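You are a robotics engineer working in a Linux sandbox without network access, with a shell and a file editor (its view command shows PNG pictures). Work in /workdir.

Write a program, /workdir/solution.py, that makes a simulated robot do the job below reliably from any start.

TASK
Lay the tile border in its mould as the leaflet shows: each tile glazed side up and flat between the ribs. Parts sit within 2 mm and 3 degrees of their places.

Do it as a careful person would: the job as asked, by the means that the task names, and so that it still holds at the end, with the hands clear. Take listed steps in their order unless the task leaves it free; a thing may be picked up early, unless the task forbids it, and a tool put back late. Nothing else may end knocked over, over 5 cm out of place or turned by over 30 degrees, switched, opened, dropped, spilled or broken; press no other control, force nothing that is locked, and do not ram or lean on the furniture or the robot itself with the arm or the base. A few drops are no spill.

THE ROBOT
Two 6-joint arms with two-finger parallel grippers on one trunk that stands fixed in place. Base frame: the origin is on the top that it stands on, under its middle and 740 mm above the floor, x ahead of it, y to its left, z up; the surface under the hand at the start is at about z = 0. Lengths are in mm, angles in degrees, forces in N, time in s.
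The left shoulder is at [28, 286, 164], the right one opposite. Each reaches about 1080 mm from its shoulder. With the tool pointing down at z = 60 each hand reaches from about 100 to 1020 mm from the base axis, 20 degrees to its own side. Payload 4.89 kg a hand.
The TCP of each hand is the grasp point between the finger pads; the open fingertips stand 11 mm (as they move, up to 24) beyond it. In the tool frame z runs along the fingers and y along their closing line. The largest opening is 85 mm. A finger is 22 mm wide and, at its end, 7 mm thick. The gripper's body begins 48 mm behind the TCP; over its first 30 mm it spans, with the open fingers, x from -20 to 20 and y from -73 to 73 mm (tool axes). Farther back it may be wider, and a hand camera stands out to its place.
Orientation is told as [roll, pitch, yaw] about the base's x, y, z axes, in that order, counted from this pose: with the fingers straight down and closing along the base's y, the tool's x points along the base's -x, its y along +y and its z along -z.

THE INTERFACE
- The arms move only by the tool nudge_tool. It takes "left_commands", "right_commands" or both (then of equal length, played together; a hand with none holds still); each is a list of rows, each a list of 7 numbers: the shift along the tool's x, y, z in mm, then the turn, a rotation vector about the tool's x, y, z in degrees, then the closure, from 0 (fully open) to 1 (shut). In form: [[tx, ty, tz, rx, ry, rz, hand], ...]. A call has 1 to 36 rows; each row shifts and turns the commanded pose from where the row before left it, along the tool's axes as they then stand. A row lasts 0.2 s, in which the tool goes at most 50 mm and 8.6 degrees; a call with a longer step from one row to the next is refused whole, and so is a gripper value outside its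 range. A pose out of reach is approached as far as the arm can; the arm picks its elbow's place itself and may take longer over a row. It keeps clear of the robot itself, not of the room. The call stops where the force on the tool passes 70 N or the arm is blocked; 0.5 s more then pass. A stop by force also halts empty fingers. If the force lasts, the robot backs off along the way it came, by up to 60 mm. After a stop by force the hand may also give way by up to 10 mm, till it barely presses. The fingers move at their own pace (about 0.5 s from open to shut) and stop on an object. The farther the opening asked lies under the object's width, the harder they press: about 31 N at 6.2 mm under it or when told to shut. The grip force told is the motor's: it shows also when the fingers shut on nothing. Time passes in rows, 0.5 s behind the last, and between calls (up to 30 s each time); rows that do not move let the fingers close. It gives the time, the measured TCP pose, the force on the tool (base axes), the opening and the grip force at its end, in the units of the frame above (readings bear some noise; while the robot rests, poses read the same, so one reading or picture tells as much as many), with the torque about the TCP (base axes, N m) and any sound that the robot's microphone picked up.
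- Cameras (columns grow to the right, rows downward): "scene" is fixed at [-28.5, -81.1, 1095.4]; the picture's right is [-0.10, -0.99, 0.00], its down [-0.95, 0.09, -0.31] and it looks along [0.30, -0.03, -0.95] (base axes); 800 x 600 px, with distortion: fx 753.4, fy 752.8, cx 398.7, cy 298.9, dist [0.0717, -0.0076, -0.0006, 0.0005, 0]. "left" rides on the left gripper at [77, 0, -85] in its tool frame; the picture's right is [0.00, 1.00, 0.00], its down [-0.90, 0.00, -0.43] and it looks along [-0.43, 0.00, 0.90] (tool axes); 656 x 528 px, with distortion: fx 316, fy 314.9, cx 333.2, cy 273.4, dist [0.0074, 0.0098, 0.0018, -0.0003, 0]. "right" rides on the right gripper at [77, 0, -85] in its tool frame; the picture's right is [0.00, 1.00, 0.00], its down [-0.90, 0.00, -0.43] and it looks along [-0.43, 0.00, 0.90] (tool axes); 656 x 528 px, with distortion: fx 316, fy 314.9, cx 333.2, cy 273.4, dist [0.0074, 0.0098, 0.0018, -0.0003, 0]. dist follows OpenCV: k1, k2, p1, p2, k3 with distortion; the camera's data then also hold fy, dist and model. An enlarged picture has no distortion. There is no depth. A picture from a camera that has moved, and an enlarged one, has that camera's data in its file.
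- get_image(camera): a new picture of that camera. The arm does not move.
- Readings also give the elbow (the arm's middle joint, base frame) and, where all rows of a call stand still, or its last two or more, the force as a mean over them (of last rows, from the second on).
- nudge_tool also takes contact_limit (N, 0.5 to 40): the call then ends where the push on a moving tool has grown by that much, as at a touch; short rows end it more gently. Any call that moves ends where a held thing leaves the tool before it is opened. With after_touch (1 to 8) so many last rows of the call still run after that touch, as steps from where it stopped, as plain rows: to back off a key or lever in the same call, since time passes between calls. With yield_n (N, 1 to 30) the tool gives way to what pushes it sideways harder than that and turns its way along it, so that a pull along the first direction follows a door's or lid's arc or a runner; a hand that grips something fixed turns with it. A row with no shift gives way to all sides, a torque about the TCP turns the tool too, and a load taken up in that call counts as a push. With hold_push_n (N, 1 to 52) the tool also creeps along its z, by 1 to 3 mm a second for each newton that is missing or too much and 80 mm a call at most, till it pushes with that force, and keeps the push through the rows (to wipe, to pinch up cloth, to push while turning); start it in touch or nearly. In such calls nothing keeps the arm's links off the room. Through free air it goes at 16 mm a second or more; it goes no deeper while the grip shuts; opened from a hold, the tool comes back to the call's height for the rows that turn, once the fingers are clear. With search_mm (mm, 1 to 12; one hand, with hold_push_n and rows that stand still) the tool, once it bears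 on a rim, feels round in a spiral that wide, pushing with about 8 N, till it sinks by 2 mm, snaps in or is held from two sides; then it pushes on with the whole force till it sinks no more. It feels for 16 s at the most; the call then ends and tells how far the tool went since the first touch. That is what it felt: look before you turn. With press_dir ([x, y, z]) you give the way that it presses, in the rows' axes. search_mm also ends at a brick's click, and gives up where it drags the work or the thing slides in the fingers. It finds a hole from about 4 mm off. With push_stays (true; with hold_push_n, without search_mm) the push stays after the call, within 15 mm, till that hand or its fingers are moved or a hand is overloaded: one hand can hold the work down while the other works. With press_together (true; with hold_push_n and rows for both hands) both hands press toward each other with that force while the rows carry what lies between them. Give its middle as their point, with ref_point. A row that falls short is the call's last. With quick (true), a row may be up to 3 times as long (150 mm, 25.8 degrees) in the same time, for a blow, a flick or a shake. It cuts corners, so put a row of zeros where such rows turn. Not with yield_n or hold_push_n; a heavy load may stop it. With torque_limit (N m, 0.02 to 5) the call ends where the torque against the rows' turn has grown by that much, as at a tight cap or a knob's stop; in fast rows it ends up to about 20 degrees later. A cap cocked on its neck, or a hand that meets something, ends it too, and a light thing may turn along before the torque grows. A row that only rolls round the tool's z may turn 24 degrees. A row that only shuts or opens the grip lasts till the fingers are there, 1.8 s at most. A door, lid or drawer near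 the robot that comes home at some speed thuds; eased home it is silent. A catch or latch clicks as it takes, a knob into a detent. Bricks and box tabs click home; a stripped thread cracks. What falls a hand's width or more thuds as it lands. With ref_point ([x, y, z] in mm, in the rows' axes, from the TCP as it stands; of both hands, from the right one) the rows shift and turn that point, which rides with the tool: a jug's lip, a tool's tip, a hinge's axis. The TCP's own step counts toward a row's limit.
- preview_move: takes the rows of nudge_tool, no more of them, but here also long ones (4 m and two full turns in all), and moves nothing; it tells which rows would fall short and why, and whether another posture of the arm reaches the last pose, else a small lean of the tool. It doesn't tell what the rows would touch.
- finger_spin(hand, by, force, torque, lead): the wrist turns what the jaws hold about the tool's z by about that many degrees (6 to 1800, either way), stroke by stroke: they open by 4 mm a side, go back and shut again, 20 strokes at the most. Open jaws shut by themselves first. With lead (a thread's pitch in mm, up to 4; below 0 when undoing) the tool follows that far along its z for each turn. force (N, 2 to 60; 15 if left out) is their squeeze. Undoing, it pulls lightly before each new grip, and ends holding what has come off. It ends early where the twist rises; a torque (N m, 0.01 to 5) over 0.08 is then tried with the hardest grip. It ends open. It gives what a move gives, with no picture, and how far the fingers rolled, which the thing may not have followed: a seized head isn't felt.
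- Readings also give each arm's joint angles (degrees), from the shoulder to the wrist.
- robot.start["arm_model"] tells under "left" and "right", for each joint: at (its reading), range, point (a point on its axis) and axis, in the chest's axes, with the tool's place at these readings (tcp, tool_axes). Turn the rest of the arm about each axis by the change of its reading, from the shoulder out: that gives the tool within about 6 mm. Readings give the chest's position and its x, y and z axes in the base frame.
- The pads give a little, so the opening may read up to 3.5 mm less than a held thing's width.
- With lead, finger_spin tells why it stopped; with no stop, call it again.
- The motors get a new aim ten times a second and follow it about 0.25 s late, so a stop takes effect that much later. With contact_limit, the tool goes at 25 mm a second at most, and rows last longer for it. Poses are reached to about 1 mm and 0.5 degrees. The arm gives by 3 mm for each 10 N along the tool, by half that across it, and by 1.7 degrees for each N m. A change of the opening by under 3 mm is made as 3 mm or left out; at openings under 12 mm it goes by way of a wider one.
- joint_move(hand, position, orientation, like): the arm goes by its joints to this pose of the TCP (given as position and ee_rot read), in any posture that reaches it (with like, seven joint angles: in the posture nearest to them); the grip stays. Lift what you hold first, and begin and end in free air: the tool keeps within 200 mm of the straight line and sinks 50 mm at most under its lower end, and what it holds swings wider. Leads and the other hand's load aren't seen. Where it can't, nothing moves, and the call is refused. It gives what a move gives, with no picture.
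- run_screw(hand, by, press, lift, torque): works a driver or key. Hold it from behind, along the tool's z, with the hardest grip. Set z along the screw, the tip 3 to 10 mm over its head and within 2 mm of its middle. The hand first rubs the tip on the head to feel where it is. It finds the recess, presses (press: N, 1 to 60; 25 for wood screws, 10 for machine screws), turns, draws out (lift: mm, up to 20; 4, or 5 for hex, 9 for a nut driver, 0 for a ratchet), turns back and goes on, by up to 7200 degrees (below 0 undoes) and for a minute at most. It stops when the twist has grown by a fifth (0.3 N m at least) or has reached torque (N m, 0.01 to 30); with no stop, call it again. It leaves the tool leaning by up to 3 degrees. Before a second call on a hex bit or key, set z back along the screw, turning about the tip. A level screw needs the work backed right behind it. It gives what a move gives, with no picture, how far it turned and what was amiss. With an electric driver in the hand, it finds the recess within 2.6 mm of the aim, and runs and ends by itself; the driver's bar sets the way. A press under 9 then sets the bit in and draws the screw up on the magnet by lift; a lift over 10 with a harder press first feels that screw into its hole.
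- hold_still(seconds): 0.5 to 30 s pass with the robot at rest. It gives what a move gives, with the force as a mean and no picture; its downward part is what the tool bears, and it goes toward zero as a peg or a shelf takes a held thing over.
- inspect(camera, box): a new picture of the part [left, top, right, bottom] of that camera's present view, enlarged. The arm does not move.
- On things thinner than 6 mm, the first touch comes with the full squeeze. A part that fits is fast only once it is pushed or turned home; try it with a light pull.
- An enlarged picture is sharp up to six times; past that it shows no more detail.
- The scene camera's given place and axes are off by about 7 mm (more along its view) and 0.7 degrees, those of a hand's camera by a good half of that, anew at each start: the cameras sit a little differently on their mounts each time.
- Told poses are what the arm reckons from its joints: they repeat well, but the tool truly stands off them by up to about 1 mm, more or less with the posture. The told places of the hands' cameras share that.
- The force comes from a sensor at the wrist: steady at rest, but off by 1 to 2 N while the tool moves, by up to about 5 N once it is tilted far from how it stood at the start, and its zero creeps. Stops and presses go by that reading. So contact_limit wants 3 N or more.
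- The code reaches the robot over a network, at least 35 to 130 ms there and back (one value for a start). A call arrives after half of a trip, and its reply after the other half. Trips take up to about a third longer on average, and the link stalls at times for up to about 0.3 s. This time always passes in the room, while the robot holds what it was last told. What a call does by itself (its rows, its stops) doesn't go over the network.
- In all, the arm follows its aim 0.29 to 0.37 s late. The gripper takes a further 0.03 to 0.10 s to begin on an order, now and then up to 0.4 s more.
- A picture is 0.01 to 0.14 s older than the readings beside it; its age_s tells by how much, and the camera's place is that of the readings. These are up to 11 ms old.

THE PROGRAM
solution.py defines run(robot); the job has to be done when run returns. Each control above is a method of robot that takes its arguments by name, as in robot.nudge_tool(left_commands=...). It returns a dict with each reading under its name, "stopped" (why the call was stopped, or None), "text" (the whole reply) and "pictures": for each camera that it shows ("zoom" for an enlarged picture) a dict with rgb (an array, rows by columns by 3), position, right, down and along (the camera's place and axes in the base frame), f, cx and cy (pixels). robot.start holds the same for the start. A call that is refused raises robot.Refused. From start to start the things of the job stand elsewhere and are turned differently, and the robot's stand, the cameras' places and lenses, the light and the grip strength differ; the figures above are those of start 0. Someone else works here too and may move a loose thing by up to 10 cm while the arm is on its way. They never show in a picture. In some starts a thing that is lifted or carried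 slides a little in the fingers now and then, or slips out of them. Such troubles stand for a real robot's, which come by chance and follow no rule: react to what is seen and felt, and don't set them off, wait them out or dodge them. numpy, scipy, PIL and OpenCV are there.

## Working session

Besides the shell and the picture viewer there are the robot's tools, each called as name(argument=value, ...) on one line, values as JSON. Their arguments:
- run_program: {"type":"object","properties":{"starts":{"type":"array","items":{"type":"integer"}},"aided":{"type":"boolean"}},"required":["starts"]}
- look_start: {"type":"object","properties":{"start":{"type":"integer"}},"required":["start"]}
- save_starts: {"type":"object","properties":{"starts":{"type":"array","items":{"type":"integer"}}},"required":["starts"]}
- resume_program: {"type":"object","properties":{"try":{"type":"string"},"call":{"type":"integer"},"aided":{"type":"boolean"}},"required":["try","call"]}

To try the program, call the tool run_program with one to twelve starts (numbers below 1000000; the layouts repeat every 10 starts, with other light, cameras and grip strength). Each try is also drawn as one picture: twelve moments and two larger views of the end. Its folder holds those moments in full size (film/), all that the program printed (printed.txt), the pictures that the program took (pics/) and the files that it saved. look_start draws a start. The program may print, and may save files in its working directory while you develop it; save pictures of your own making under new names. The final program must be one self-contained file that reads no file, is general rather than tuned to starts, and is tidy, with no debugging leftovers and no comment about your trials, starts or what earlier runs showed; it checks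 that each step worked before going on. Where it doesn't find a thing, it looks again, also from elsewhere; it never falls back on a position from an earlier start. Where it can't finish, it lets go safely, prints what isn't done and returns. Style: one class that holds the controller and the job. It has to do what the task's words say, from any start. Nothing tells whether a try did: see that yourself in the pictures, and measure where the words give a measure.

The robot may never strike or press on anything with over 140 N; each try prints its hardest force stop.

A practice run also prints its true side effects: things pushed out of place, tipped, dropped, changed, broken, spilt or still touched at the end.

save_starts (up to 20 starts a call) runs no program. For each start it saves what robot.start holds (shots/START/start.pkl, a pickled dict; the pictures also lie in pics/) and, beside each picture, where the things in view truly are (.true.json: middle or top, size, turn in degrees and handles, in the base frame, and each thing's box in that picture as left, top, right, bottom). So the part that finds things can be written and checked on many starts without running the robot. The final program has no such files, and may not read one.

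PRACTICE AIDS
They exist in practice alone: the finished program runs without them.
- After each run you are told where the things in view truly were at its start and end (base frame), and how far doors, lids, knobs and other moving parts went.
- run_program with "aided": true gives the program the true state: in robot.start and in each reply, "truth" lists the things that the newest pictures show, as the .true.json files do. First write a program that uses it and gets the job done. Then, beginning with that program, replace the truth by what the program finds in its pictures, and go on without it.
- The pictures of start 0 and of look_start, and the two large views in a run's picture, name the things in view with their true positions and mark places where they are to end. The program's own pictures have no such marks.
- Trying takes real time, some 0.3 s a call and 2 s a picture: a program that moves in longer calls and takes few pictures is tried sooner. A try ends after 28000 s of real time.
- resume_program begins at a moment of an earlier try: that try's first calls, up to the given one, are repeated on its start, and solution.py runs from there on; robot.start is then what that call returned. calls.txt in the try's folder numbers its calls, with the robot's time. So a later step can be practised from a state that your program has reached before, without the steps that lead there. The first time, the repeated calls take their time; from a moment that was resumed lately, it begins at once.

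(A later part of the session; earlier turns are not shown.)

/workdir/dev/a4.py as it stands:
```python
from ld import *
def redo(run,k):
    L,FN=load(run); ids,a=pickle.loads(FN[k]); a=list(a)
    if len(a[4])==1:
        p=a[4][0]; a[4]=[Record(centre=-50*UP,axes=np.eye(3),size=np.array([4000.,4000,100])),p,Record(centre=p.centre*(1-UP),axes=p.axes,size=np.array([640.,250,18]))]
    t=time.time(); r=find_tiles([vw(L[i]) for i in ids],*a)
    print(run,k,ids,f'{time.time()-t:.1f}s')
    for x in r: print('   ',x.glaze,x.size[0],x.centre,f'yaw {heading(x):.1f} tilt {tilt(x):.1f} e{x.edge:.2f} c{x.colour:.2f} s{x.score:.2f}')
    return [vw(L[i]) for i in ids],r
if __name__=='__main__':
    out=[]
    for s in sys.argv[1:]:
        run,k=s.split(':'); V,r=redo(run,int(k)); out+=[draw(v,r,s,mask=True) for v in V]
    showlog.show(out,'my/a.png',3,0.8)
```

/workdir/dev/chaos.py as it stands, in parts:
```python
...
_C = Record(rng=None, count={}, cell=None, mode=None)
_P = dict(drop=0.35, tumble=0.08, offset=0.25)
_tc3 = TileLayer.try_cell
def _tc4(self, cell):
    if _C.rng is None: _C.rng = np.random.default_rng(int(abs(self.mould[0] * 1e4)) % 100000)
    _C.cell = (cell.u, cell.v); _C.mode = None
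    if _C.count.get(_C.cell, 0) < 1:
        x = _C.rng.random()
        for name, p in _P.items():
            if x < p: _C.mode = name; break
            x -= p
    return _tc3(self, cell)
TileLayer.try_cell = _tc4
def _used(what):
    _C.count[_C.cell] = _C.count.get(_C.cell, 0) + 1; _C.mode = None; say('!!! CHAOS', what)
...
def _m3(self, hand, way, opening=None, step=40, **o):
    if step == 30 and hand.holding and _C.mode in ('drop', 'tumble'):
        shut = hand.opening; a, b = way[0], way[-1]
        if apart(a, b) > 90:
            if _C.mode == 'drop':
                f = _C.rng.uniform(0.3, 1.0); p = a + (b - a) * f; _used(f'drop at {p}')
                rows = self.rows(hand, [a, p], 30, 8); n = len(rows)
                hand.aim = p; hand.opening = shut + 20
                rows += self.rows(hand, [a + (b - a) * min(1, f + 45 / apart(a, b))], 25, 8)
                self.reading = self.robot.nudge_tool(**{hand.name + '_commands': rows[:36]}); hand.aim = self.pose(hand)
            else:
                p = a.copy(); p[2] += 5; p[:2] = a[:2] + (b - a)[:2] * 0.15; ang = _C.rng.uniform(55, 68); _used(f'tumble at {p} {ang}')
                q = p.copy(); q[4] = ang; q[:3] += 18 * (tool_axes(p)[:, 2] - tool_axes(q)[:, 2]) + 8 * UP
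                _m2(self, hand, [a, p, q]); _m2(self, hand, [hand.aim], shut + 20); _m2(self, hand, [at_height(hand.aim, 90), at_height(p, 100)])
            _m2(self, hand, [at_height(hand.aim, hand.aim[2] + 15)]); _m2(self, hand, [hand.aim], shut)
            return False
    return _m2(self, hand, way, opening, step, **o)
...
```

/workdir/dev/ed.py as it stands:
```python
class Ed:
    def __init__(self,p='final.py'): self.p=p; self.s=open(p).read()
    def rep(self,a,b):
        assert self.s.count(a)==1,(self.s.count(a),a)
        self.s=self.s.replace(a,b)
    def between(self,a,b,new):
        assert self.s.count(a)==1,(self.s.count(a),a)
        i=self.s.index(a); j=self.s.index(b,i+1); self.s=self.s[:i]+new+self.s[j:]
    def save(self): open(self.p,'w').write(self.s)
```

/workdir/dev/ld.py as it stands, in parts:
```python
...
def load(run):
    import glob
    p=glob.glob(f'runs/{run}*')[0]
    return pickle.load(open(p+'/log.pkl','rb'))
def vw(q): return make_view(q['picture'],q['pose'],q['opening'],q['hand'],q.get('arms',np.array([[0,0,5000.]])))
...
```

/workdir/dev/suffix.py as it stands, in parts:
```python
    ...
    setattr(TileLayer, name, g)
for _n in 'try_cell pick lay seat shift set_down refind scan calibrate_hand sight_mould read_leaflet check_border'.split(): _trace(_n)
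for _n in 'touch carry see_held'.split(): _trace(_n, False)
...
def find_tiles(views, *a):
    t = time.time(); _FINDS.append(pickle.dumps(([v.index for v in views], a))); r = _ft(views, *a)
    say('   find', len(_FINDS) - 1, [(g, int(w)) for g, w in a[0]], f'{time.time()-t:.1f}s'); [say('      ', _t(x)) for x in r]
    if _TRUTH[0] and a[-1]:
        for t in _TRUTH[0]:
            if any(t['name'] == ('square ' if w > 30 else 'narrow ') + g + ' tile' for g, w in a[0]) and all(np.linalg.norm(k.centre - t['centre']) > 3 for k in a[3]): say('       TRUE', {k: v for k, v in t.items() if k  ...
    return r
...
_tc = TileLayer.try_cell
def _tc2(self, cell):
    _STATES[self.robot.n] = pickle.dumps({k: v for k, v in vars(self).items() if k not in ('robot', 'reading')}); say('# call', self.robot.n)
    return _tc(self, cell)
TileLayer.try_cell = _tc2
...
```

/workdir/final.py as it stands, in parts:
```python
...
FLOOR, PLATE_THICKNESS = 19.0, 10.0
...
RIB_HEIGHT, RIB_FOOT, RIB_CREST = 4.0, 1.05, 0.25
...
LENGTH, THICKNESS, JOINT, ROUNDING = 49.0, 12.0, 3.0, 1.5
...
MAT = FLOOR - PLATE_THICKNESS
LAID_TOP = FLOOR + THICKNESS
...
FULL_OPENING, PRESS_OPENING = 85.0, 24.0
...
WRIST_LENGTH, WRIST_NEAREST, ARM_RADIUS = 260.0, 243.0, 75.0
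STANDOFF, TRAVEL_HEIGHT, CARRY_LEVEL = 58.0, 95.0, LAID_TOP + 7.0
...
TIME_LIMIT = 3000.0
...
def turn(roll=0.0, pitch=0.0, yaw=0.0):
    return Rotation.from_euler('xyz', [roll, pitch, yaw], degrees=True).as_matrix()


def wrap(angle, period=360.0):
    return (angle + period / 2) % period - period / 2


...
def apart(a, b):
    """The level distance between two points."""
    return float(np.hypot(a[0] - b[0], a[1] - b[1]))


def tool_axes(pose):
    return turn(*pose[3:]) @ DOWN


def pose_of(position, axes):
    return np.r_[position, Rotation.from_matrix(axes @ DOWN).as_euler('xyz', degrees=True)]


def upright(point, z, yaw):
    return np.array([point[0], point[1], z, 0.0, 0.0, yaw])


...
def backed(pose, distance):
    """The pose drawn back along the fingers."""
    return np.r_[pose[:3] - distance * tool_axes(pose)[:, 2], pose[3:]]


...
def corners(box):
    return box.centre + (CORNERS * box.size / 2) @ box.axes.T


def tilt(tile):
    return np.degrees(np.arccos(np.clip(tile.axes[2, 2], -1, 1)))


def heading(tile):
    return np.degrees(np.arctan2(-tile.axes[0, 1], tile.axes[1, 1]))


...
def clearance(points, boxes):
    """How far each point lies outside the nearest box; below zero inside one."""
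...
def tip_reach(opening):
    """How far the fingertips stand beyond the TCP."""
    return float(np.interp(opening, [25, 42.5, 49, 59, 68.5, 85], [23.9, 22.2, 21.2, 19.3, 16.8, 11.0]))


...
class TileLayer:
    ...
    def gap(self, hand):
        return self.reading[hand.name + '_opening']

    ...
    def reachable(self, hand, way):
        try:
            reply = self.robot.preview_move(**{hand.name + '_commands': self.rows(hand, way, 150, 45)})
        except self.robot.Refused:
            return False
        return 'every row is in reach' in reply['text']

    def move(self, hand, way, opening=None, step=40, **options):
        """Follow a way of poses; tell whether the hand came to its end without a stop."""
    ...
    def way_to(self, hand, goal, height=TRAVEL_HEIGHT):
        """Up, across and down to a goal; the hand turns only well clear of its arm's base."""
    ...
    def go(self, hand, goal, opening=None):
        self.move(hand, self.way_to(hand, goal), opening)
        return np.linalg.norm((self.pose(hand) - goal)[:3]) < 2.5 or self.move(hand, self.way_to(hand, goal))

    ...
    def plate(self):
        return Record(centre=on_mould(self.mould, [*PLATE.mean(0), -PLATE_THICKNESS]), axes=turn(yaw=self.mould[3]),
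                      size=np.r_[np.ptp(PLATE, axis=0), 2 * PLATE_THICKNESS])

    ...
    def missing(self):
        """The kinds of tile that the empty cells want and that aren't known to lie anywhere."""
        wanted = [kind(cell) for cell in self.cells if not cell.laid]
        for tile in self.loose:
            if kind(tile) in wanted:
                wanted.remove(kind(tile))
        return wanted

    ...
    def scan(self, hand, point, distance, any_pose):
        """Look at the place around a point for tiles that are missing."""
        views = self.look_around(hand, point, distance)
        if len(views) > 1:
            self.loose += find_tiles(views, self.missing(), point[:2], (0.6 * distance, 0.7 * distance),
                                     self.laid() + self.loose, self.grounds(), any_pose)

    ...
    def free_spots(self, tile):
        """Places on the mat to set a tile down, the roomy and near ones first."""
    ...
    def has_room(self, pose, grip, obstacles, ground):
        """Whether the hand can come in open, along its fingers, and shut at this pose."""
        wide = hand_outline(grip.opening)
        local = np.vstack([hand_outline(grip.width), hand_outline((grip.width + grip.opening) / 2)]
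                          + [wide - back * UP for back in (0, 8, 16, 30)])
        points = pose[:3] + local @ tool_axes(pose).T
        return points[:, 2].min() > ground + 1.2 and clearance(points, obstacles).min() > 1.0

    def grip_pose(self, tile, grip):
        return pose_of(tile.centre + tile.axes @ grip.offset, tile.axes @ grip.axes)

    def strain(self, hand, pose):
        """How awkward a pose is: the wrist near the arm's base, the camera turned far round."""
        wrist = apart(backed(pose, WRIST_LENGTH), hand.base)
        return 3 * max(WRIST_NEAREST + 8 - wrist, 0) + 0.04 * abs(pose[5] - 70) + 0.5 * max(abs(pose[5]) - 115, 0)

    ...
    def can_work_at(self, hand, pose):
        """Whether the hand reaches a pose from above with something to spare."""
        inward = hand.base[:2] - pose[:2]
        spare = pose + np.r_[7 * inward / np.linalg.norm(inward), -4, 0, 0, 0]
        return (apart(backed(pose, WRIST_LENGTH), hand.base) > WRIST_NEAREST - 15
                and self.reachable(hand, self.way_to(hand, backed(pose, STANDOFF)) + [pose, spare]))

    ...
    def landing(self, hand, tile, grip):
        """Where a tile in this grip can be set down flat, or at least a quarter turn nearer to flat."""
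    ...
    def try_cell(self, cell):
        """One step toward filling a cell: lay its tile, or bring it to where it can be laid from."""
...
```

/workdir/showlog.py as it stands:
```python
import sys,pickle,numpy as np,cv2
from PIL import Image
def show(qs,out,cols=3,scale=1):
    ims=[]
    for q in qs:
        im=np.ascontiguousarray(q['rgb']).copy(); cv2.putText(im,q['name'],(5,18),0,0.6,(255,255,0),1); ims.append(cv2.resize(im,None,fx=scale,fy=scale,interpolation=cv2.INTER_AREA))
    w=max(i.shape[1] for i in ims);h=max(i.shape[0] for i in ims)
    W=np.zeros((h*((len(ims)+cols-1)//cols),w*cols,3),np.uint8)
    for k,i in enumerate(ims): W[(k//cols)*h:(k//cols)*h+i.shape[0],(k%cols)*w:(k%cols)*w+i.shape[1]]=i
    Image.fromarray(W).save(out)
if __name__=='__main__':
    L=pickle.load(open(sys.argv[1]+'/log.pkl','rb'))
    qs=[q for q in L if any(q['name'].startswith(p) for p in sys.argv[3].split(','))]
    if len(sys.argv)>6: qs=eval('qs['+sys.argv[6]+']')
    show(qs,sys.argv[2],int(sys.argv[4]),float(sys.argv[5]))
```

```bash
cd /workdir && cat > dev/e21.py <<'EOF'
import sys; sys.path.insert(0,'dev')
from ed import Ed
e=Ed()
e.rep("""calibrated=False, jaw_offsets=[], holding=False,
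""","""calibrated=False, jaw_offsets=[], holding=False, at_limit=False,
""")
e.rep("""        return not self.reading['stopped'] and np.linalg.norm(error[:3]) < 2.5
""","""        there = np.linalg.norm(error[:3]) < 2.5 and abs(wrap(error[3:])).max() < 2.5
        hand.at_limit |= not (there or self.reading['stopped'] or 'hold_push_n' in options)
        return there and not self.reading['stopped']

    def ease_off(self, hand):
        \"\"\"If the arm has fallen short of its aim, raise the hand away from that limit of its reach.\"\"\"
        if hand.at_limit:
            outward = backed(hand.aim, WRIST_LENGTH)[:2] - hand.base[:2]
            escapes = [np.r_[hand.aim[:3] + np.r_[out * outward / np.linalg.norm(outward), 25], lean * hand.aim[3:5], hand.aim[5]]
                       for lean in (1, 0.7, 0.4) for out in (30, 60, -30)]
            escape = next((pose for pose in escapes if self.reachable(hand, [pose])), None)
            hand.at_limit = escape is None
            if escape is not None:
                self.move(hand, [escape])
""")
e.between("""    def go(self, hand, goal, opening=None):""","""    def hands_by_nearness""","""    def go(self, hand, goal, opening=None, height=TRAVEL_HEIGHT):
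        for _ in range(2):
            self.ease_off(hand)
            if self.move(hand, self.way_to(hand, goal, height), opening):
                return True
        return False

    def park(self, hand):
        self.go(hand, upright([400, hand.side * 330], 330, 0))

    def use(self, hand):
        \"\"\"Clear the way for one hand by parking the other.\"\"\"
        if self.active and self.active is not hand:
            self.park(self.active)
        self.active = hand
        self.ease_off(hand)

    def in_time(self):
        return self.reading['time_s'] < TIME_LIMIT

""")
e.rep("def go(self, hand, goal, opening=None, height=TRAVEL_HEIGHT):","def go(self, hand, goal, opening=None):")
e.rep("if self.move(hand, self.way_to(hand, goal, height), opening):","if self.move(hand, self.way_to(hand, goal), opening):")
e.rep("""            if self.missing():
                self.scan(""","""            if self.missing() and self.in_time():
                self.scan(""")
e.between("""    def landing(self, hand, tile, grip):""","""    # ------------------------------------------------------------ handling tiles""","""    def landing(self, hand, tile, grip):
        \"\"\"Where a tile in this grip can be set down: flat or, if it is tipped over, so that it falls flat.\"\"\"
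        leans = (0,) if tilt(tile) < 45 else (0, 20, -20, 40, -40)
        obstacles, now, options = self.obstacles(tile), self.grip_pose(tile, grip), []
        for spot, lean, twist in itertools.product(self.free_spots(tile), leans, (0, 45, -45, 90, -90)):
            tipped = Rotation.from_rotvec(lean * grip.axes[:, 1], degrees=True).as_matrix()
            flat = turn(yaw=wrap(now[5] + twist) - pose_of(spot, tipped @ grip.axes)[5])
            rest = Record(centre=spot, axes=flat, size=tile.size, glaze=tile.glaze)
            held = Record(centre=np.r_[spot[:2], MAT + abs(tipped[2]) @ tile.size / 2], axes=flat @ tipped)
            pose = self.grip_pose(held, grip)
            if (tool_axes(pose)[2, 2] < -0.6 and clearance(corners(rest), obstacles).min() > 4
                    and self.has_room(pose, grip, obstacles, MAT - 3)):
                options.append((self.strain(hand, pose) + 0.3 * len(options) + 0.03 * abs(twist), pose, rest))
        options.sort(key=lambda option: option[0])
        return next(((pose, rest) for _, pose, rest in options[:6] if self.can_work_at(hand, pose)), None)

""")
e.rep("""        self.move(hand, [lifted] + self.way_to(Record(aim=lifted, base=hand.base), above, 0), step=30)
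        if self.gap(hand) > grip.width - 4:
            return True
""","""        self.move(hand, [lifted] + self.way_to(Record(aim=lifted, base=hand.base), above, 0), step=30)
        if hand.at_limit:
            self.go(hand, above)
        if self.gap(hand) > grip.width - 4:
            return True
""")
e.rep("""            if height is None or height < LAID_TOP + 1.3:
                break
""","""            if height is None or not LAID_TOP + 1.3 < height < top + RIB_HEIGHT + 2:
                break
""")
e.rep("""        top = corners(tile)[:, 2].max() + tip_reach(PRESS_OPENING)
        over = upright(tile.centre, top + 8, yaw + wrap(heading(tile) - self.mould[3], 90 if cell.size[0] == LENGTH else 180))
        self.move(hand, self.way_to(hand, over, top + 8 if apart(hand.aim, over) < 5 else TRAVEL_HEIGHT))
""","""        top = corners(tile)[:, 2].max()
        over = upright(tile.centre, top + tip_reach(PRESS_OPENING) + 8,
                       yaw + wrap(heading(tile) - self.mould[3], 90 if cell.size[0] == LENGTH else 180))
        self.move(hand, self.way_to(hand, over, over[2] if apart(hand.aim, over) < 5 else TRAVEL_HEIGHT))
""")
e.rep("""    def try_cell(self, cell):""","""    def try_cell(self, cell, attempt):""")
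e.rep("""        tile = min(tiles, key=lambda tile: (clearance(corners(tile), [self.plate()]).min() > 10 and tile.centre[2] < FLOOR,
                                            -min(apart(tile.centre, hand.base) for hand in self.hands)))
""","""        tiles.sort(key=lambda tile: (clearance(corners(tile), [self.plate()]).min() > 10 and tile.centre[2] < FLOOR,
                                     -min(apart(tile.centre, hand.base) for hand in self.hands)))
        tile = tiles[attempt // 5 % len(tiles)]
""")
e.rep("""                for _ in range(8):
                    if not cell.laid:
                        self.try_cell(cell)
""","""                for attempt in range(8):
                    if not cell.laid and self.in_time():
                        self.try_cell(cell, attempt)
""")
e.save()
EOF
python dev/e21.py && sed -i 's/def _tc2(self, cell):/def _tc2(self, cell, attempt):/; s/return _tc(self, cell)/return _tc(self, cell, attempt)/' dev/suffix.py && sed -i 's/def _tc4(self, cell):/def _tc4(self, cell, attempt):/; s/return _tc3(self, cell)/return _tc3(self, cell, attempt)/' dev/chaos.py
cat > dev/a9.py <<'EOF'
# regression: redo all finds of runs, compare with trace
from ld import *
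import re,glob
for run in sys.argv[1:]:
    L,FN=load(run); T=open(glob.glob(f'runs/{run}*')[0]+'/trace.txt').read().split('\n')
    old={}
    for i,l in enumerate(T):
        m=re.match(r'   find (\d+) ',l)
        if m:
            j=i+1; r=[];tr=[]
            while T[j].startswith('       '):
                (tr if 'TRUE' in T[j] else r).append(T[j].strip()); j+=1
            old[int(m.group(1))]=(r,tr)
    for k in range(min(len(FN),20)):
        ids,a=pickle.loads(FN[k]); r=find_tiles([vw(L[i]) for i in ids],*a)
        o=[]
        for l in old[k][0]:
            m=re.match(r'([a-z]+)(\d+) \[(.*)\] yaw (\S+) tilt (\S+) e(\S+) c(\S+)',l); o.append((m.group(1),int(m.group(2)),np.array(m.group(3).split(),float),float(m.group(4)),float(m.group(5)),l))
        bad=len(o)!=len(r)
        for x in r:
            if not any(g==x.glaze and w==x.size[0] and np.linalg.norm(c-x.centre)<1.5 and abs(t-tilt(x))<5 for g,w,c,y,t,_ in o): bad=True
        print(run,k,len(o),len(r),'min c %.2f e %.2f'%(min([x.colour for x in r]+[9]),min([x.edge for x in r]+[9])),'DIFF' if bad else '',flush=True)
        if bad:
            for x in o: print('    old',x[-1])
            for x in r: print('    new',x.glaze,x.size[0],x.centre,f'yaw {heading(x):.1f} tilt {tilt(x):.1f} e{x.edge:.2f} c{x.colour:.2f}')
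            for x in old[k][1]: print('    ',x)
EOF
(OMP_NUM_THREADS=1 python dev/a9.py 009_start10 009_start2 009_start5 009_start7 010_start11 010_start13 > my/r1.txt 2>&1 &  OMP_NUM_THREADS=1 python dev/a9.py 010_start14 010_start18 010_start19 > my/r2.txt 2>&1; wait); cat my/r1.txt my/r2.txt | cut -c1-170
```

```text
009_start10 0 9 9 min c 0.80 e 0.52 DIFF
    old red23 [ 169.7 -274.1   15. ] yaw 89.1 tilt 0.0 e0.64 c1.00
    old red23 [ 255.8 -220.6   15. ] yaw -91.4 tilt 0.0 e0.68 c1.00
    old red23 [ 339.8 -276.4   15. ] yaw -91.0 tilt 0.0 e0.66 c1.00
    old red23 [ 340.6 -221.7   15. ] yaw -90.7 tilt 0.0 e0.66 c1.00
    old brown23 [ 341.4 -167.    15. ] yaw 89.6 tilt 0.0 e0.63 c0.98
    old yellow23 [ 254.9 -275.5   15. ] yaw 89.2 tilt 0.0 e0.70 c0.99
    old green23 [ 244.5 -153.8   15. ] yaw 74.6 tilt 0.0 e0.62 c0.99
    old green23 [ 171.6 -164.7   15. ] yaw -91.3 tilt 0.0 e0.59 c0.87
    old black23 [ 173.3 -219.4   15. ] yaw -91.3 tilt 0.0 e0.47 c0.51
    new yellow 23.0 [ 254.86 -275.47   15.  ] yaw 89.0 tilt 0.0 e0.70 c0.99
    new red 23.0 [ 255.75 -220.69   15.  ] yaw -91.3 tilt 0.0 e0.68 c0.97
    new red 23.0 [ 340.22 -276.57   15.  ] yaw -91.1 tilt 0.0 e0.66 c0.97
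    new red 23.0 [ 340.8  -221.84   15.  ] yaw -91.0 tilt 0.0 e0.66 c0.96
    new red 23.0 [ 169.59 -274.27   15.  ] yaw -91.0 tilt 0.0 e0.64 c0.97
    new green 23.0 [ 244.53 -153.61   15.  ] yaw 74.7 tilt 0.0 e0.62 c0.94
    new brown 23.0 [ 341.52 -166.97   15.  ] yaw -90.4 tilt 0.0 e0.63 c0.91
    new green 23.0 [ 171.47 -164.63   15.  ] yaw -91.1 tilt 0.0 e0.59 c0.80
    new black 23.0 [ 171.4  -219.56   15.  ] yaw 88.8 tilt 0.0 e0.52 c0.86
009_start10 1 6 6 min c 0.64 e 0.51 DIFF
    old brown49 [346.8 208.5  15. ] yaw -0.8 tilt 0.0 e0.63 c1.00
    old yellow49 [263.1 289.2  15. ] yaw -0.5 tilt 0.0 e0.73 c0.99
    old yellow49 [348.1 288.   15. ] yaw -90.8 tilt 0.0 e0.70 c0.99
    old green49 [261.8 209.6  15. ] yaw 89.6 tilt 0.0 e0.64 c1.00
    old green23 [168.  219.8  15. ] yaw -41.0 tilt 0.0 e0.59 c0.90
    old black49 [195.4 296.3  15. ] yaw -14.1 tilt 0.0 e0.46 c0.64
    new yellow 49.0 [263.09 289.3   15.  ] yaw -0.6 tilt 0.0 e0.73 c0.98
    new yellow 49.0 [348.16 288.06  15.  ] yaw 89.2 tilt 0.0 e0.70 c0.99
    new green 49.0 [261.77 209.57  15.  ] yaw -90.5 tilt 0.0 e0.64 c0.97
    new brown 49.0 [346.9  208.38  15.  ] yaw -91.1 tilt 0.0 e0.63 c0.95
    new green 23.0 [167.98 219.9   15.  ] yaw -40.8 tilt 0.0 e0.60 c0.86
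    new black 49.0 [192.11 297.38  15.  ] yaw 77.2 tilt 0.0 e0.51 c0.64
009_start10 2 1 1 min c 0.96 e 0.66 
009_start2 0 9 9 min c 0.86 e 0.53 
009_start2 1 6 6 min c 0.61 e 0.50 DIFF
    old brown49 [346.3 238.1  15. ] yaw -77.2 tilt 0.0 e0.63 c1.00
    old yellow49 [263.8 302.9  15. ] yaw 2.3 tilt 0.0 e0.73 c0.96
    old yellow49 [356.9 319.9  15. ] yaw -63.7 tilt 0.0 e0.68 c0.96
    old green49 [266.2 223.2  15. ] yaw 91.6 tilt 0.0 e0.64 c1.00
    old green23 [181.  220.6  15. ] yaw 91.8 tilt 0.0 e0.59 c0.89
    old black49 [184.2 299.2  15. ] yaw 5.1 tilt 0.0 e0.42 c0.56
    new yellow 49.0 [263.83 302.92  15.  ] yaw 2.4 tilt 0.0 e0.72 c0.96
    new yellow 49.0 [356.95 319.92  15.  ] yaw -63.5 tilt 0.0 e0.68 c0.96
    new green 49.0 [266.2  223.14  15.  ] yaw 91.6 tilt 0.0 e0.64 c0.98
    new brown 49.0 [346.44 238.12  15.  ] yaw -77.2 tilt 0.0 e0.63 c0.96
    new green 23.0 [180.86 220.47  15.  ] yaw -88.3 tilt 0.0 e0.60 c0.84
    new black 49.0 [178.32 300.45  15.  ] yaw -88.6 tilt 0.0 e0.50 c0.61
009_start2 2 1 1 min c 0.96 e 0.65 
009_start5 0 9 9 min c 0.68 e 0.53 DIFF
    old red23 [ 259.2 -109.1   15. ] yaw 86.9 tilt 0.0 e0.69 c1.00
    old red23 [ 343.9 -113.8   15. ] yaw 87.4 tilt 0.0 e0.67 c1.00
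    old red23 [ 341.  -168.5   15. ] yaw 86.7 tilt 0.0 e0.67 c1.00
    old red23 [ 171.2 -158.7   15. ] yaw 86.6 tilt 0.0 e0.63 c0.70
    old brown23 [347.2 -58.9  15. ] yaw 87.4 tilt 0.0 e0.64 c1.00
    old yellow23 [ 256.1 -163.8   15. ] yaw 86.6 tilt 0.0 e0.71 c0.99
    old green23 [262.3 -54.3  15. ] yaw 86.6 tilt 0.0 e0.63 c1.00
    old green23 [177.6 -49.5  15. ] yaw 86.5 tilt 0.0 e0.58 c0.94
    old black23 [ 180.7 -104.7   15. ] yaw 87.3 tilt 0.0 e0.49 c0.49
    new yellow 23.0 [ 256.15 -163.87   15.  ] yaw 86.9 tilt 0.0 e0.71 c0.98
    new red 23.0 [ 259.25 -109.23   15.  ] yaw 87.0 tilt 0.0 e0.69 c0.98
    new red 23.0 [ 341.11 -168.56   15.  ] yaw 86.9 tilt 0.0 e0.67 c0.97
    new red 23.0 [ 344.03 -113.85   15.  ] yaw 87.6 tilt 0.0 e0.67 c0.97
    new green 23.0 [262.27 -54.14  15.  ] yaw 86.8 tilt 0.0 e0.63 c0.96
    new brown 23.0 [347.26 -58.96  15.  ] yaw 87.2 tilt 0.0 e0.64 c0.93
    new green 23.0 [177.52 -49.47  15.  ] yaw 86.7 tilt 0.0 e0.58 c0.88
    new red 23.0 [ 171.12 -158.88   15.  ] yaw 86.6 tilt 0.0 e0.63 c0.68
    new black 23.0 [ 174.59 -104.33   15.  ] yaw 86.2 tilt 0.0 e0.53 c0.79
009_start5 1 6 6 min c 0.68 e 0.43 DIFF
    old brown49 [369.2 315.9  15. ] yaw -3.1 tilt 0.0 e0.60 c1.00
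    old yellow49 [362.7 386.8  15. ] yaw 41.1 tilt 0.0 e0.69 c1.00
    old yellow49 [289.  399.8  15. ] yaw 87.0 tilt 0.0 e0.70 c0.95
    old green49 [284.3 320.6  15. ] yaw 86.7 tilt 0.0 e0.61 c1.00
    old green23 [198.9 325.2  15. ] yaw 86.7 tilt 0.0 e0.57 c1.00
    old black49 [209.2 405.3  15. ] yaw -2.6 tilt 0.0 e0.40 c0.57
    new yellow 49.0 [362.87 386.77  15.  ] yaw -48.8 tilt 0.0 e0.69 c0.99
    new yellow 49.0 [289.01 399.95  15.  ] yaw 86.7 tilt 0.0 e0.70 c0.93
    new green 49.0 [284.24 320.51  15.  ] yaw 86.6 tilt 0.0 e0.61 c0.97
    new brown 49.0 [369.59 315.83  15.  ] yaw -3.0 tilt 0.0 e0.60 c0.95
    new green 23.0 [198.91 325.1   15.  ] yaw 86.7 tilt 0.0 e0.57 c0.94
    new black 49.0 [203.73 405.07  15.  ] yaw -3.4 tilt 0.0 e0.43 c0.68
009_start5 2 1 1 min c 0.58 e 0.40 DIFF
    old black49 [219.3 378.6  23.1] yaw -3.8 tilt 9.7 e0.44 c0.60
    new black 49.0 [220.26 379.53  15.  ] yaw -90.8 tilt 0.0 e0.40 c0.58
009_start5 3 1 1 min c 0.66 e 0.44 
009_start5 4 1 1 min c 0.99 e 0.67 
009_start7 0 9 9 min c 0.81 e 0.52 DIFF
    old red23 [ 160.2 -263.6   15. ] yaw 86.9 tilt 0.0 e0.63 c1.00
    old red23 [ 262.6 -230.9   15. ] yaw -85.9 tilt 0.0 e0.68 c1.00
    old red23 [ 330.1 -273.6   15. ] yaw 86.7 tilt 0.0 e0.66 c1.00
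    old red23 [ 333.1 -218.5   15. ] yaw 87.1 tilt 0.0 e0.67 c1.00
    old brown23 [ 336.  -163.4   15. ] yaw 87.1 tilt 0.0 e0.63 c1.00
    old yellow23 [ 245.3 -268.8   15. ] yaw 86.6 tilt 0.0 e0.69 c0.97
    old green23 [ 251.2 -158.8   15. ] yaw 86.7 tilt 0.0 e0.63 c1.00
    old green23 [ 166.5 -154.3   15. ] yaw 86.7 tilt 0.0 e0.59 c0.89
    old black23 [ 169.4 -209.2   15. ] yaw 87.2 tilt 0.0 e0.50 c0.47
    new yellow 23.0 [ 245.24 -268.76   15.  ] yaw 86.6 tilt 0.0 e0.69 c0.95
    new red 23.0 [ 262.58 -230.99   15.  ] yaw -86.0 tilt 0.0 e0.68 c0.96
    new red 23.0 [ 333.16 -218.47   15.  ] yaw 86.8 tilt 0.0 e0.67 c0.95
    new red 23.0 [ 330.12 -273.66   15.  ] yaw 86.5 tilt 0.0 e0.66 c0.96
    new red 23.0 [ 160.06 -263.67   15.  ] yaw 86.8 tilt 0.0 e0.63 c0.94
    new green 23.0 [ 251.24 -158.63   15.  ] yaw 87.0 tilt 0.0 e0.63 c0.94
    new brown 23.0 [ 336.11 -163.28   15.  ] yaw 87.4 tilt 0.0 e0.63 c0.91
    new green 23.0 [ 166.39 -154.17   15.  ] yaw 86.6 tilt 0.0 e0.59 c0.81
    new black 23.0 [ 163.84 -208.93   15.  ] yaw 86.5 tilt 0.0 e0.52 c0.81
009_start7 1 6 6 min c 0.81 e 0.56 
009_start7 2 2 1 min c 0.95 e 0.62 DIFF
    old brown49 [368.5 280.6  15. ] yaw -2.0 tilt 0.0 e0.62 c0.98
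    old brown49 [336.1 383.7   3. ] yaw 85.0 tilt 38.9 e0.39 c0.56
    new brown 49.0 [368.57 280.62  15.  ] yaw -2.0 tilt 0.0 e0.62 c0.95
010_start11 0 9 9 min c 0.83 e 0.53 
010_start11 1 6 6 min c 0.69 e 0.50 
010_start11 2 1 1 min c 1.00 e 0.73 
010_start11 3 1 1 min c 0.97 e 0.61 
010_start11 4 1 1 min c 0.98 e 0.70 
010_start11 5 1 1 min c 0.96 e 0.56 
010_start11 6 1 1 min c 0.99 e 0.65 
010_start11 7 1 1 min c 0.82 e 0.51 
010_start11 8 1 1 min c 0.55 e 0.50 
010_start11 9 1 1 min c 0.98 e 0.65 
010_start11 10 1 1 min c 0.47 e 0.67 
010_start11 11 1 1 min c 0.97 e 0.65 
010_start11 12 1 1 min c 0.98 e 0.71 
010_start13 0 9 9 min c 0.77 e 0.55 
010_start13 1 6 6 min c 0.61 e 0.56 
010_start13 2 1 1 min c 0.99 e 0.71 
010_start13 3 1 1 min c 1.00 e 0.73 
010_start13 4 1 1 min c 1.00 e 0.69 
010_start13 5 1 1 min c 0.95 e 0.62 
010_start13 6 1 1 min c 0.97 e 0.65 
010_start13 7 1 1 min c 0.83 e 0.57 
010_start13 8 1 1 min c 0.71 e 0.61 
010_start13 9 1 1 min c 0.98 e 0.71 
010_start14 0 9 9 min c 0.77 e 0.51 
010_start14 1 6 6 min c 0.61 e 0.47 DIFF
    old yellow49 [261.7 288.2  15. ] yaw -91.3 tilt 0.0 e0.72 c0.97
    old yellow49 [346.7 286.7  15. ] yaw -1.6 tilt 0.0 e0.69 c0.98
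    old green49 [255.6 200.5  15. ] yaw 50.0 tilt 0.0 e0.61 c1.00
    old brown49 [344.8 207.   15. ] yaw -1.3 tilt 0.0 e0.61 c1.00
    old green23 [175.1 210.1  15. ] yaw -90.6 tilt 0.0 e0.60 c0.91
    old black49 [176.7 289.7  15. ] yaw -91.2 tilt 0.0 e0.50 c0.59
    new yellow 49.0 [261.75 288.28  15.  ] yaw -1.3 tilt 0.0 e0.72 c0.96
    new yellow 49.0 [346.75 286.96  15.  ] yaw 88.8 tilt 0.0 e0.69 c0.98
    new green 49.0 [255.52 200.42  15.  ] yaw -39.8 tilt 0.0 e0.61 c0.97
    new brown 49.0 [345.49 206.91  15.  ] yaw -0.6 tilt 0.0 e0.61 c0.95
    new green 23.0 [174.94 210.04  15.  ] yaw 89.4 tilt 0.0 e0.60 c0.84
    new black 49.0 [174.48 289.74  15.  ] yaw 88.8 tilt 0.0 e0.47 c0.61
010_start14 2 1 1 min c 0.86 e 0.54 
010_start14 3 1 1 min c 0.79 e 0.51 
010_start14 4 1 1 min c 0.97 e 0.67 
010_start14 5 1 1 min c 0.95 e 0.57 
010_start14 6 1 1 min c 0.44 e 0.44 DIFF
    old black23 [218.6  28.7  30.5] yaw -89.3 tilt 40.2 e0.50 c0.43
    new black 23.0 [219.96   6.04  29.26] yaw -87.8 tilt 5.7 e0.44 c0.44
     TRUE {'name': 'narrow black tile', 'centre': [218.0, 8.0, 28.0], 'yaw': -87.0, 'tilt': 13, 'foot_top_z': [19.0, 36.0]}
010_start14 7 1 1 min c 0.53 e 0.44 
010_start14 8 1 1 min c 0.97 e 0.66 
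010_start14 9 1 1 min c 0.97 e 0.67 
010_start18 0 9 9 min c 0.76 e 0.54 
010_start18 1 6 6 min c 0.69 e 0.50 
010_start18 2 1 1 min c 0.98 e 0.68 
010_start18 3 1 1 min c 0.96 e 0.66 
010_start18 4 1 1 min c 0.97 e 0.67 
010_start18 5 1 1 min c 0.94 e 0.56 
010_start18 6 1 1 min c 0.74 e 0.64 
010_start18 7 1 1 min c 0.96 e 0.59 
010_start18 8 1 1 min c 0.80 e 0.55 
010_start18 9 1 1 min c 0.96 e 0.67 
010_start18 10 1 1 min c 0.99 e 0.74 
010_start19 0 9 9 min c 0.77 e 0.53 
010_start19 1 6 6 min c 0.67 e 0.55 
010_start19 2 1 1 min c 0.92 e 0.67 
010_start19 3 1 1 min c 0.97 e 0.71 
010_start19 4 1 1 min c 0.98 e 0.70 
010_start19 5 1 1 min c 0.87 e 0.58 
010_start19 6 1 1 min c 0.97 e 0.67 
010_start19 7 1 1 min c 0.79 e 0.59 
010_start19 8 1 1 min c 0.97 e 0.61 
010_start19 9 1 1 min c 0.97 e 0.65 
010_start19 10 1 1 min c 0.98 e 0.69 
```

```bash
cd /workdir && grep -v '^   mv' runs/009_start5/trace.txt | grep -n -B14 -A32 '   find 2 ' | cut -c1-200; python dev/a4.py 009_start5:2 009_start5:3
```

```text
168-   pic 37
169-   fit black49 [202.7 405.8  15. ] yaw -3.3 tilt 0.0 e0.66 c0.98 d [-6.5  0.5  0. ]
170-< shift True
171-# call 216
172-> try_cell cell(black,104.0,26.0) t 290.1
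173-> shift black49 [202.7 405.8  15. ] yaw -3.3 tilt 0.0 e0.40 c0.57 t 290.1
174-> pick left black49 [202.7 405.8  15. ] yaw -3.3 tilt 0.0 e0.40 c0.57 grip(w49.0 d2 op66.0 sqFalse) t 290.1
175-   pic 38
176-   fit black49 [202.5 405.5  15. ] yaw -3.2 tilt 0.0 e0.65 c0.99 d [-0.2 -0.3  0. ]
177-> refind black49 [202.5 405.5  15. ] yaw -3.2 tilt 0.0 e0.40 c0.57 t 299.3
178-> scan left [202.5 405.5] 220 True t 299.3
179-   pic 39
180-   pic 40
181-   pic 41
182:   find 2 [('black', 49)] 22.0s
183-       black49 [219.3 378.6  23.1] yaw -3.8 tilt 9.7 e0.44 c0.60
184-< shift True
185-# call 240
186-> try_cell cell(black,104.0,26.0) t 314.6
187-> shift black49 [219.3 378.6  23.1] yaw -3.8 tilt 9.7 e0.44 c0.60 t 314.6
188-> pick left black49 [219.3 378.6  23.1] yaw -3.8 tilt 9.7 e0.44 c0.60 grip(w49.0 d3 op66.0 sqFalse) t 314.6
189-   pic 42
190-   fit black49 [219.2 379.6  23.1] yaw -2.2 tilt 9.7 e0.33 c0.96 d [-0.1  1.   0. ]
191-> refind black49 [219.2 379.6  23.1] yaw -2.2 tilt 9.7 e0.44 c0.60 t 350.8
192-> scan left [219.2 379.6] 220 True t 350.8
193-   pic 43
194-   pic 44
195-   pic 45
196-   find 3 [('black', 49)] 21.1s
197-       black49 [221.  374.3  15. ] yaw -4.5 tilt 0.0 e0.45 c0.58
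198-< shift True
199-# call 262
200-> try_cell cell(black,104.0,26.0) t 366.0
201-> shift black49 [221.  374.3  15. ] yaw -4.5 tilt 0.0 e0.45 c0.58 t 366.0
202-> pick left black49 [221.  374.3  15. ] yaw -4.5 tilt 0.0 e0.45 c0.58 grip(w49.0 d1 op58.0 sqFalse) t 366.0
203-   pic 46
204-   fit black49 [217.9 375.   15. ] yaw -4.9 tilt 0.0 e0.60 c0.95 d [-3.   0.7  0. ]
205-< pick [-6. -0. 21.]
206-> set_down left black49 [217.9 375.   15. ] yaw -4.9 tilt 0.0 e0.45 c0.58 grip(w49.0 d1 op58.0 sqFalse) [372.4 396.6  35.8  -0.   25.   40.5] black49 [370.  394.6  15. ] yaw 40.5 tilt 0.0 t 399.3
207-< carry True
208-< shift True
209-# call 276
210-> try_cell cell(black,104.0,26.0) t 407.3
211-> lay left black49 [370.  394.6  15. ] yaw 40.5 tilt 0.0 grip(w49.0 d3 op66.0 sqTrue) cell(black,104.0,26.0) 86.70 t 407.3
212-> pick left black49 [370.  394.6  15. ] yaw 40.5 tilt 0.0 grip(w49.0 d3 op66.0 sqTrue) t 407.3
213-   pic 47
214-   fit black49 [369.  394.8  15. ] yaw 40.5 tilt 0.0 e0.50 c0.80 d [-1.   0.2  0. ]
009_start5 2 [39, 40, 41] 27.7s
    black 49.0 [219.68 378.63  20.65] yaw -1.9 tilt 8.6 e0.44 c0.65 s0.82
009_start5 3 [43, 44, 45] 30.9s
    black 49.0 [219.73 374.54  15.  ] yaw 85.6 tilt 0.0 e0.44 c0.66 s0.84
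```

View /workdir/my/a.png

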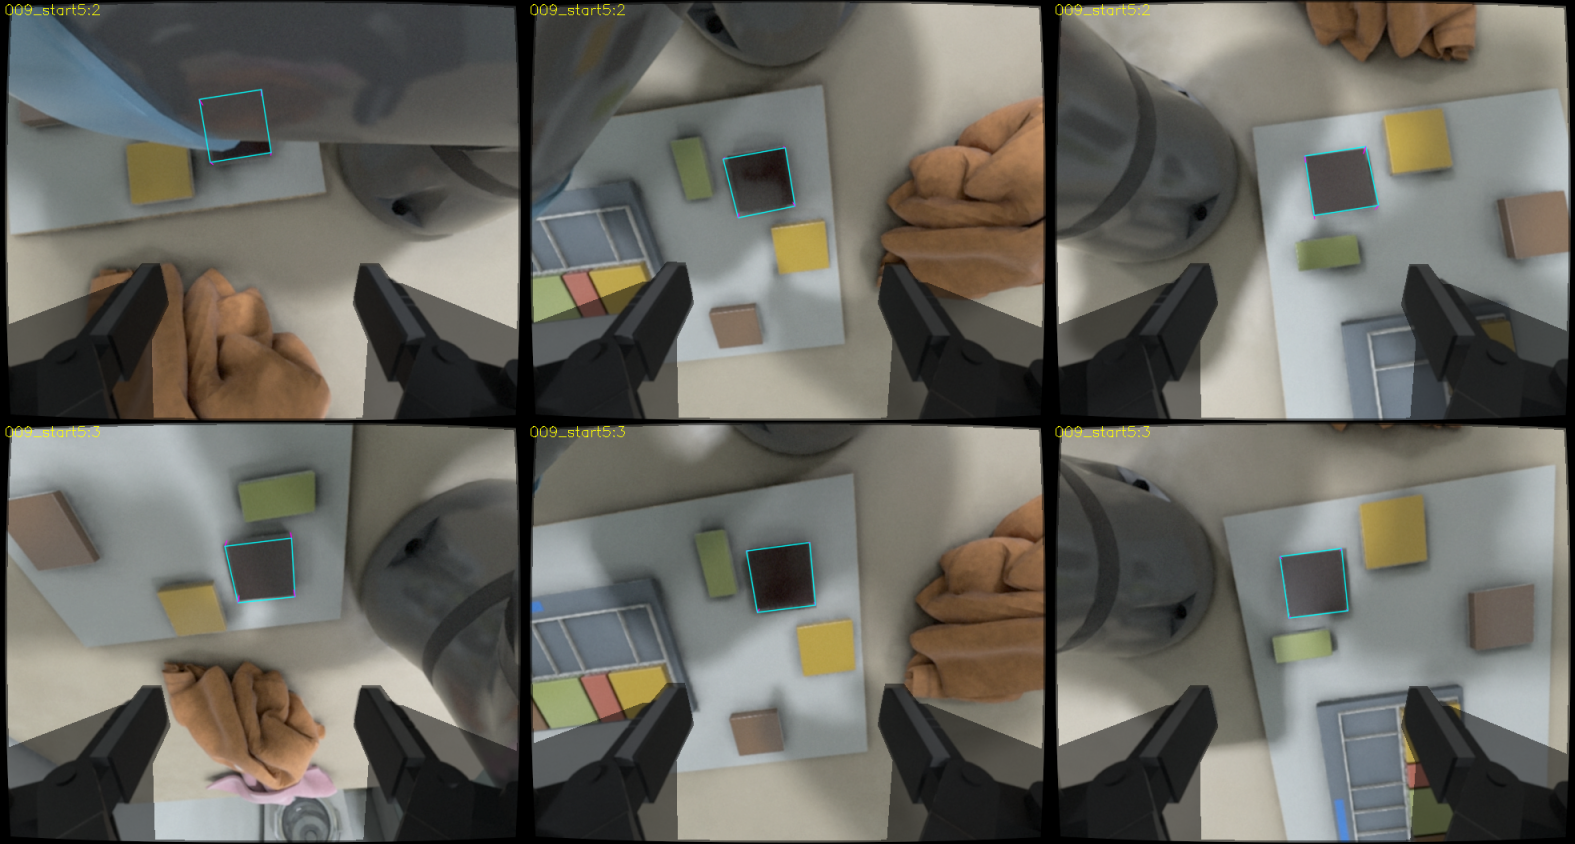

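```bash
cd /workdir && python - <<'EOF'
s=open('dev/chaos.py').read()
s=s.replace("_P = dict(drop=0.35, tumble=0.08, offset=0.25)","_P = dict(drop=0.2, tumble=0.25, offset=0.12, mould=0.08)\nTIME_LIMIT = 2400.0")
s=s.replace("""            x -= p
""","""            x -= p
    if _C.mode == 'mould':
        a = _C.rng.uniform(0, 6.28); d = np.r_[_C.rng.uniform(8, 50) * np.array([np.cos(a), np.sin(a)]), 0, _C.rng.uniform(-6, 6)]
        _used(f'mould {self.mould} + {d}'); self.mould = self.mould + d
""")
s=s.replace("if _C.mode == 'drop':\n                f =","if _C.mode == 'drop' or self.gap(hand) < 0:\n                f =")
open('dev/chaos.py','w').write(s)
s=open('dev/suffix.py').read()
s=s.replace("'try_cell pick lay seat shift set_down refind scan","'try_cell pick lay seat shift set_down refind refind_mould scan")
open('dev/suffix.py','w').write(s)
EOF
cat final.py dev/suffix.py dev/chaos.py > solution.py && python -c "import solution"
```

```text
(no output)
```

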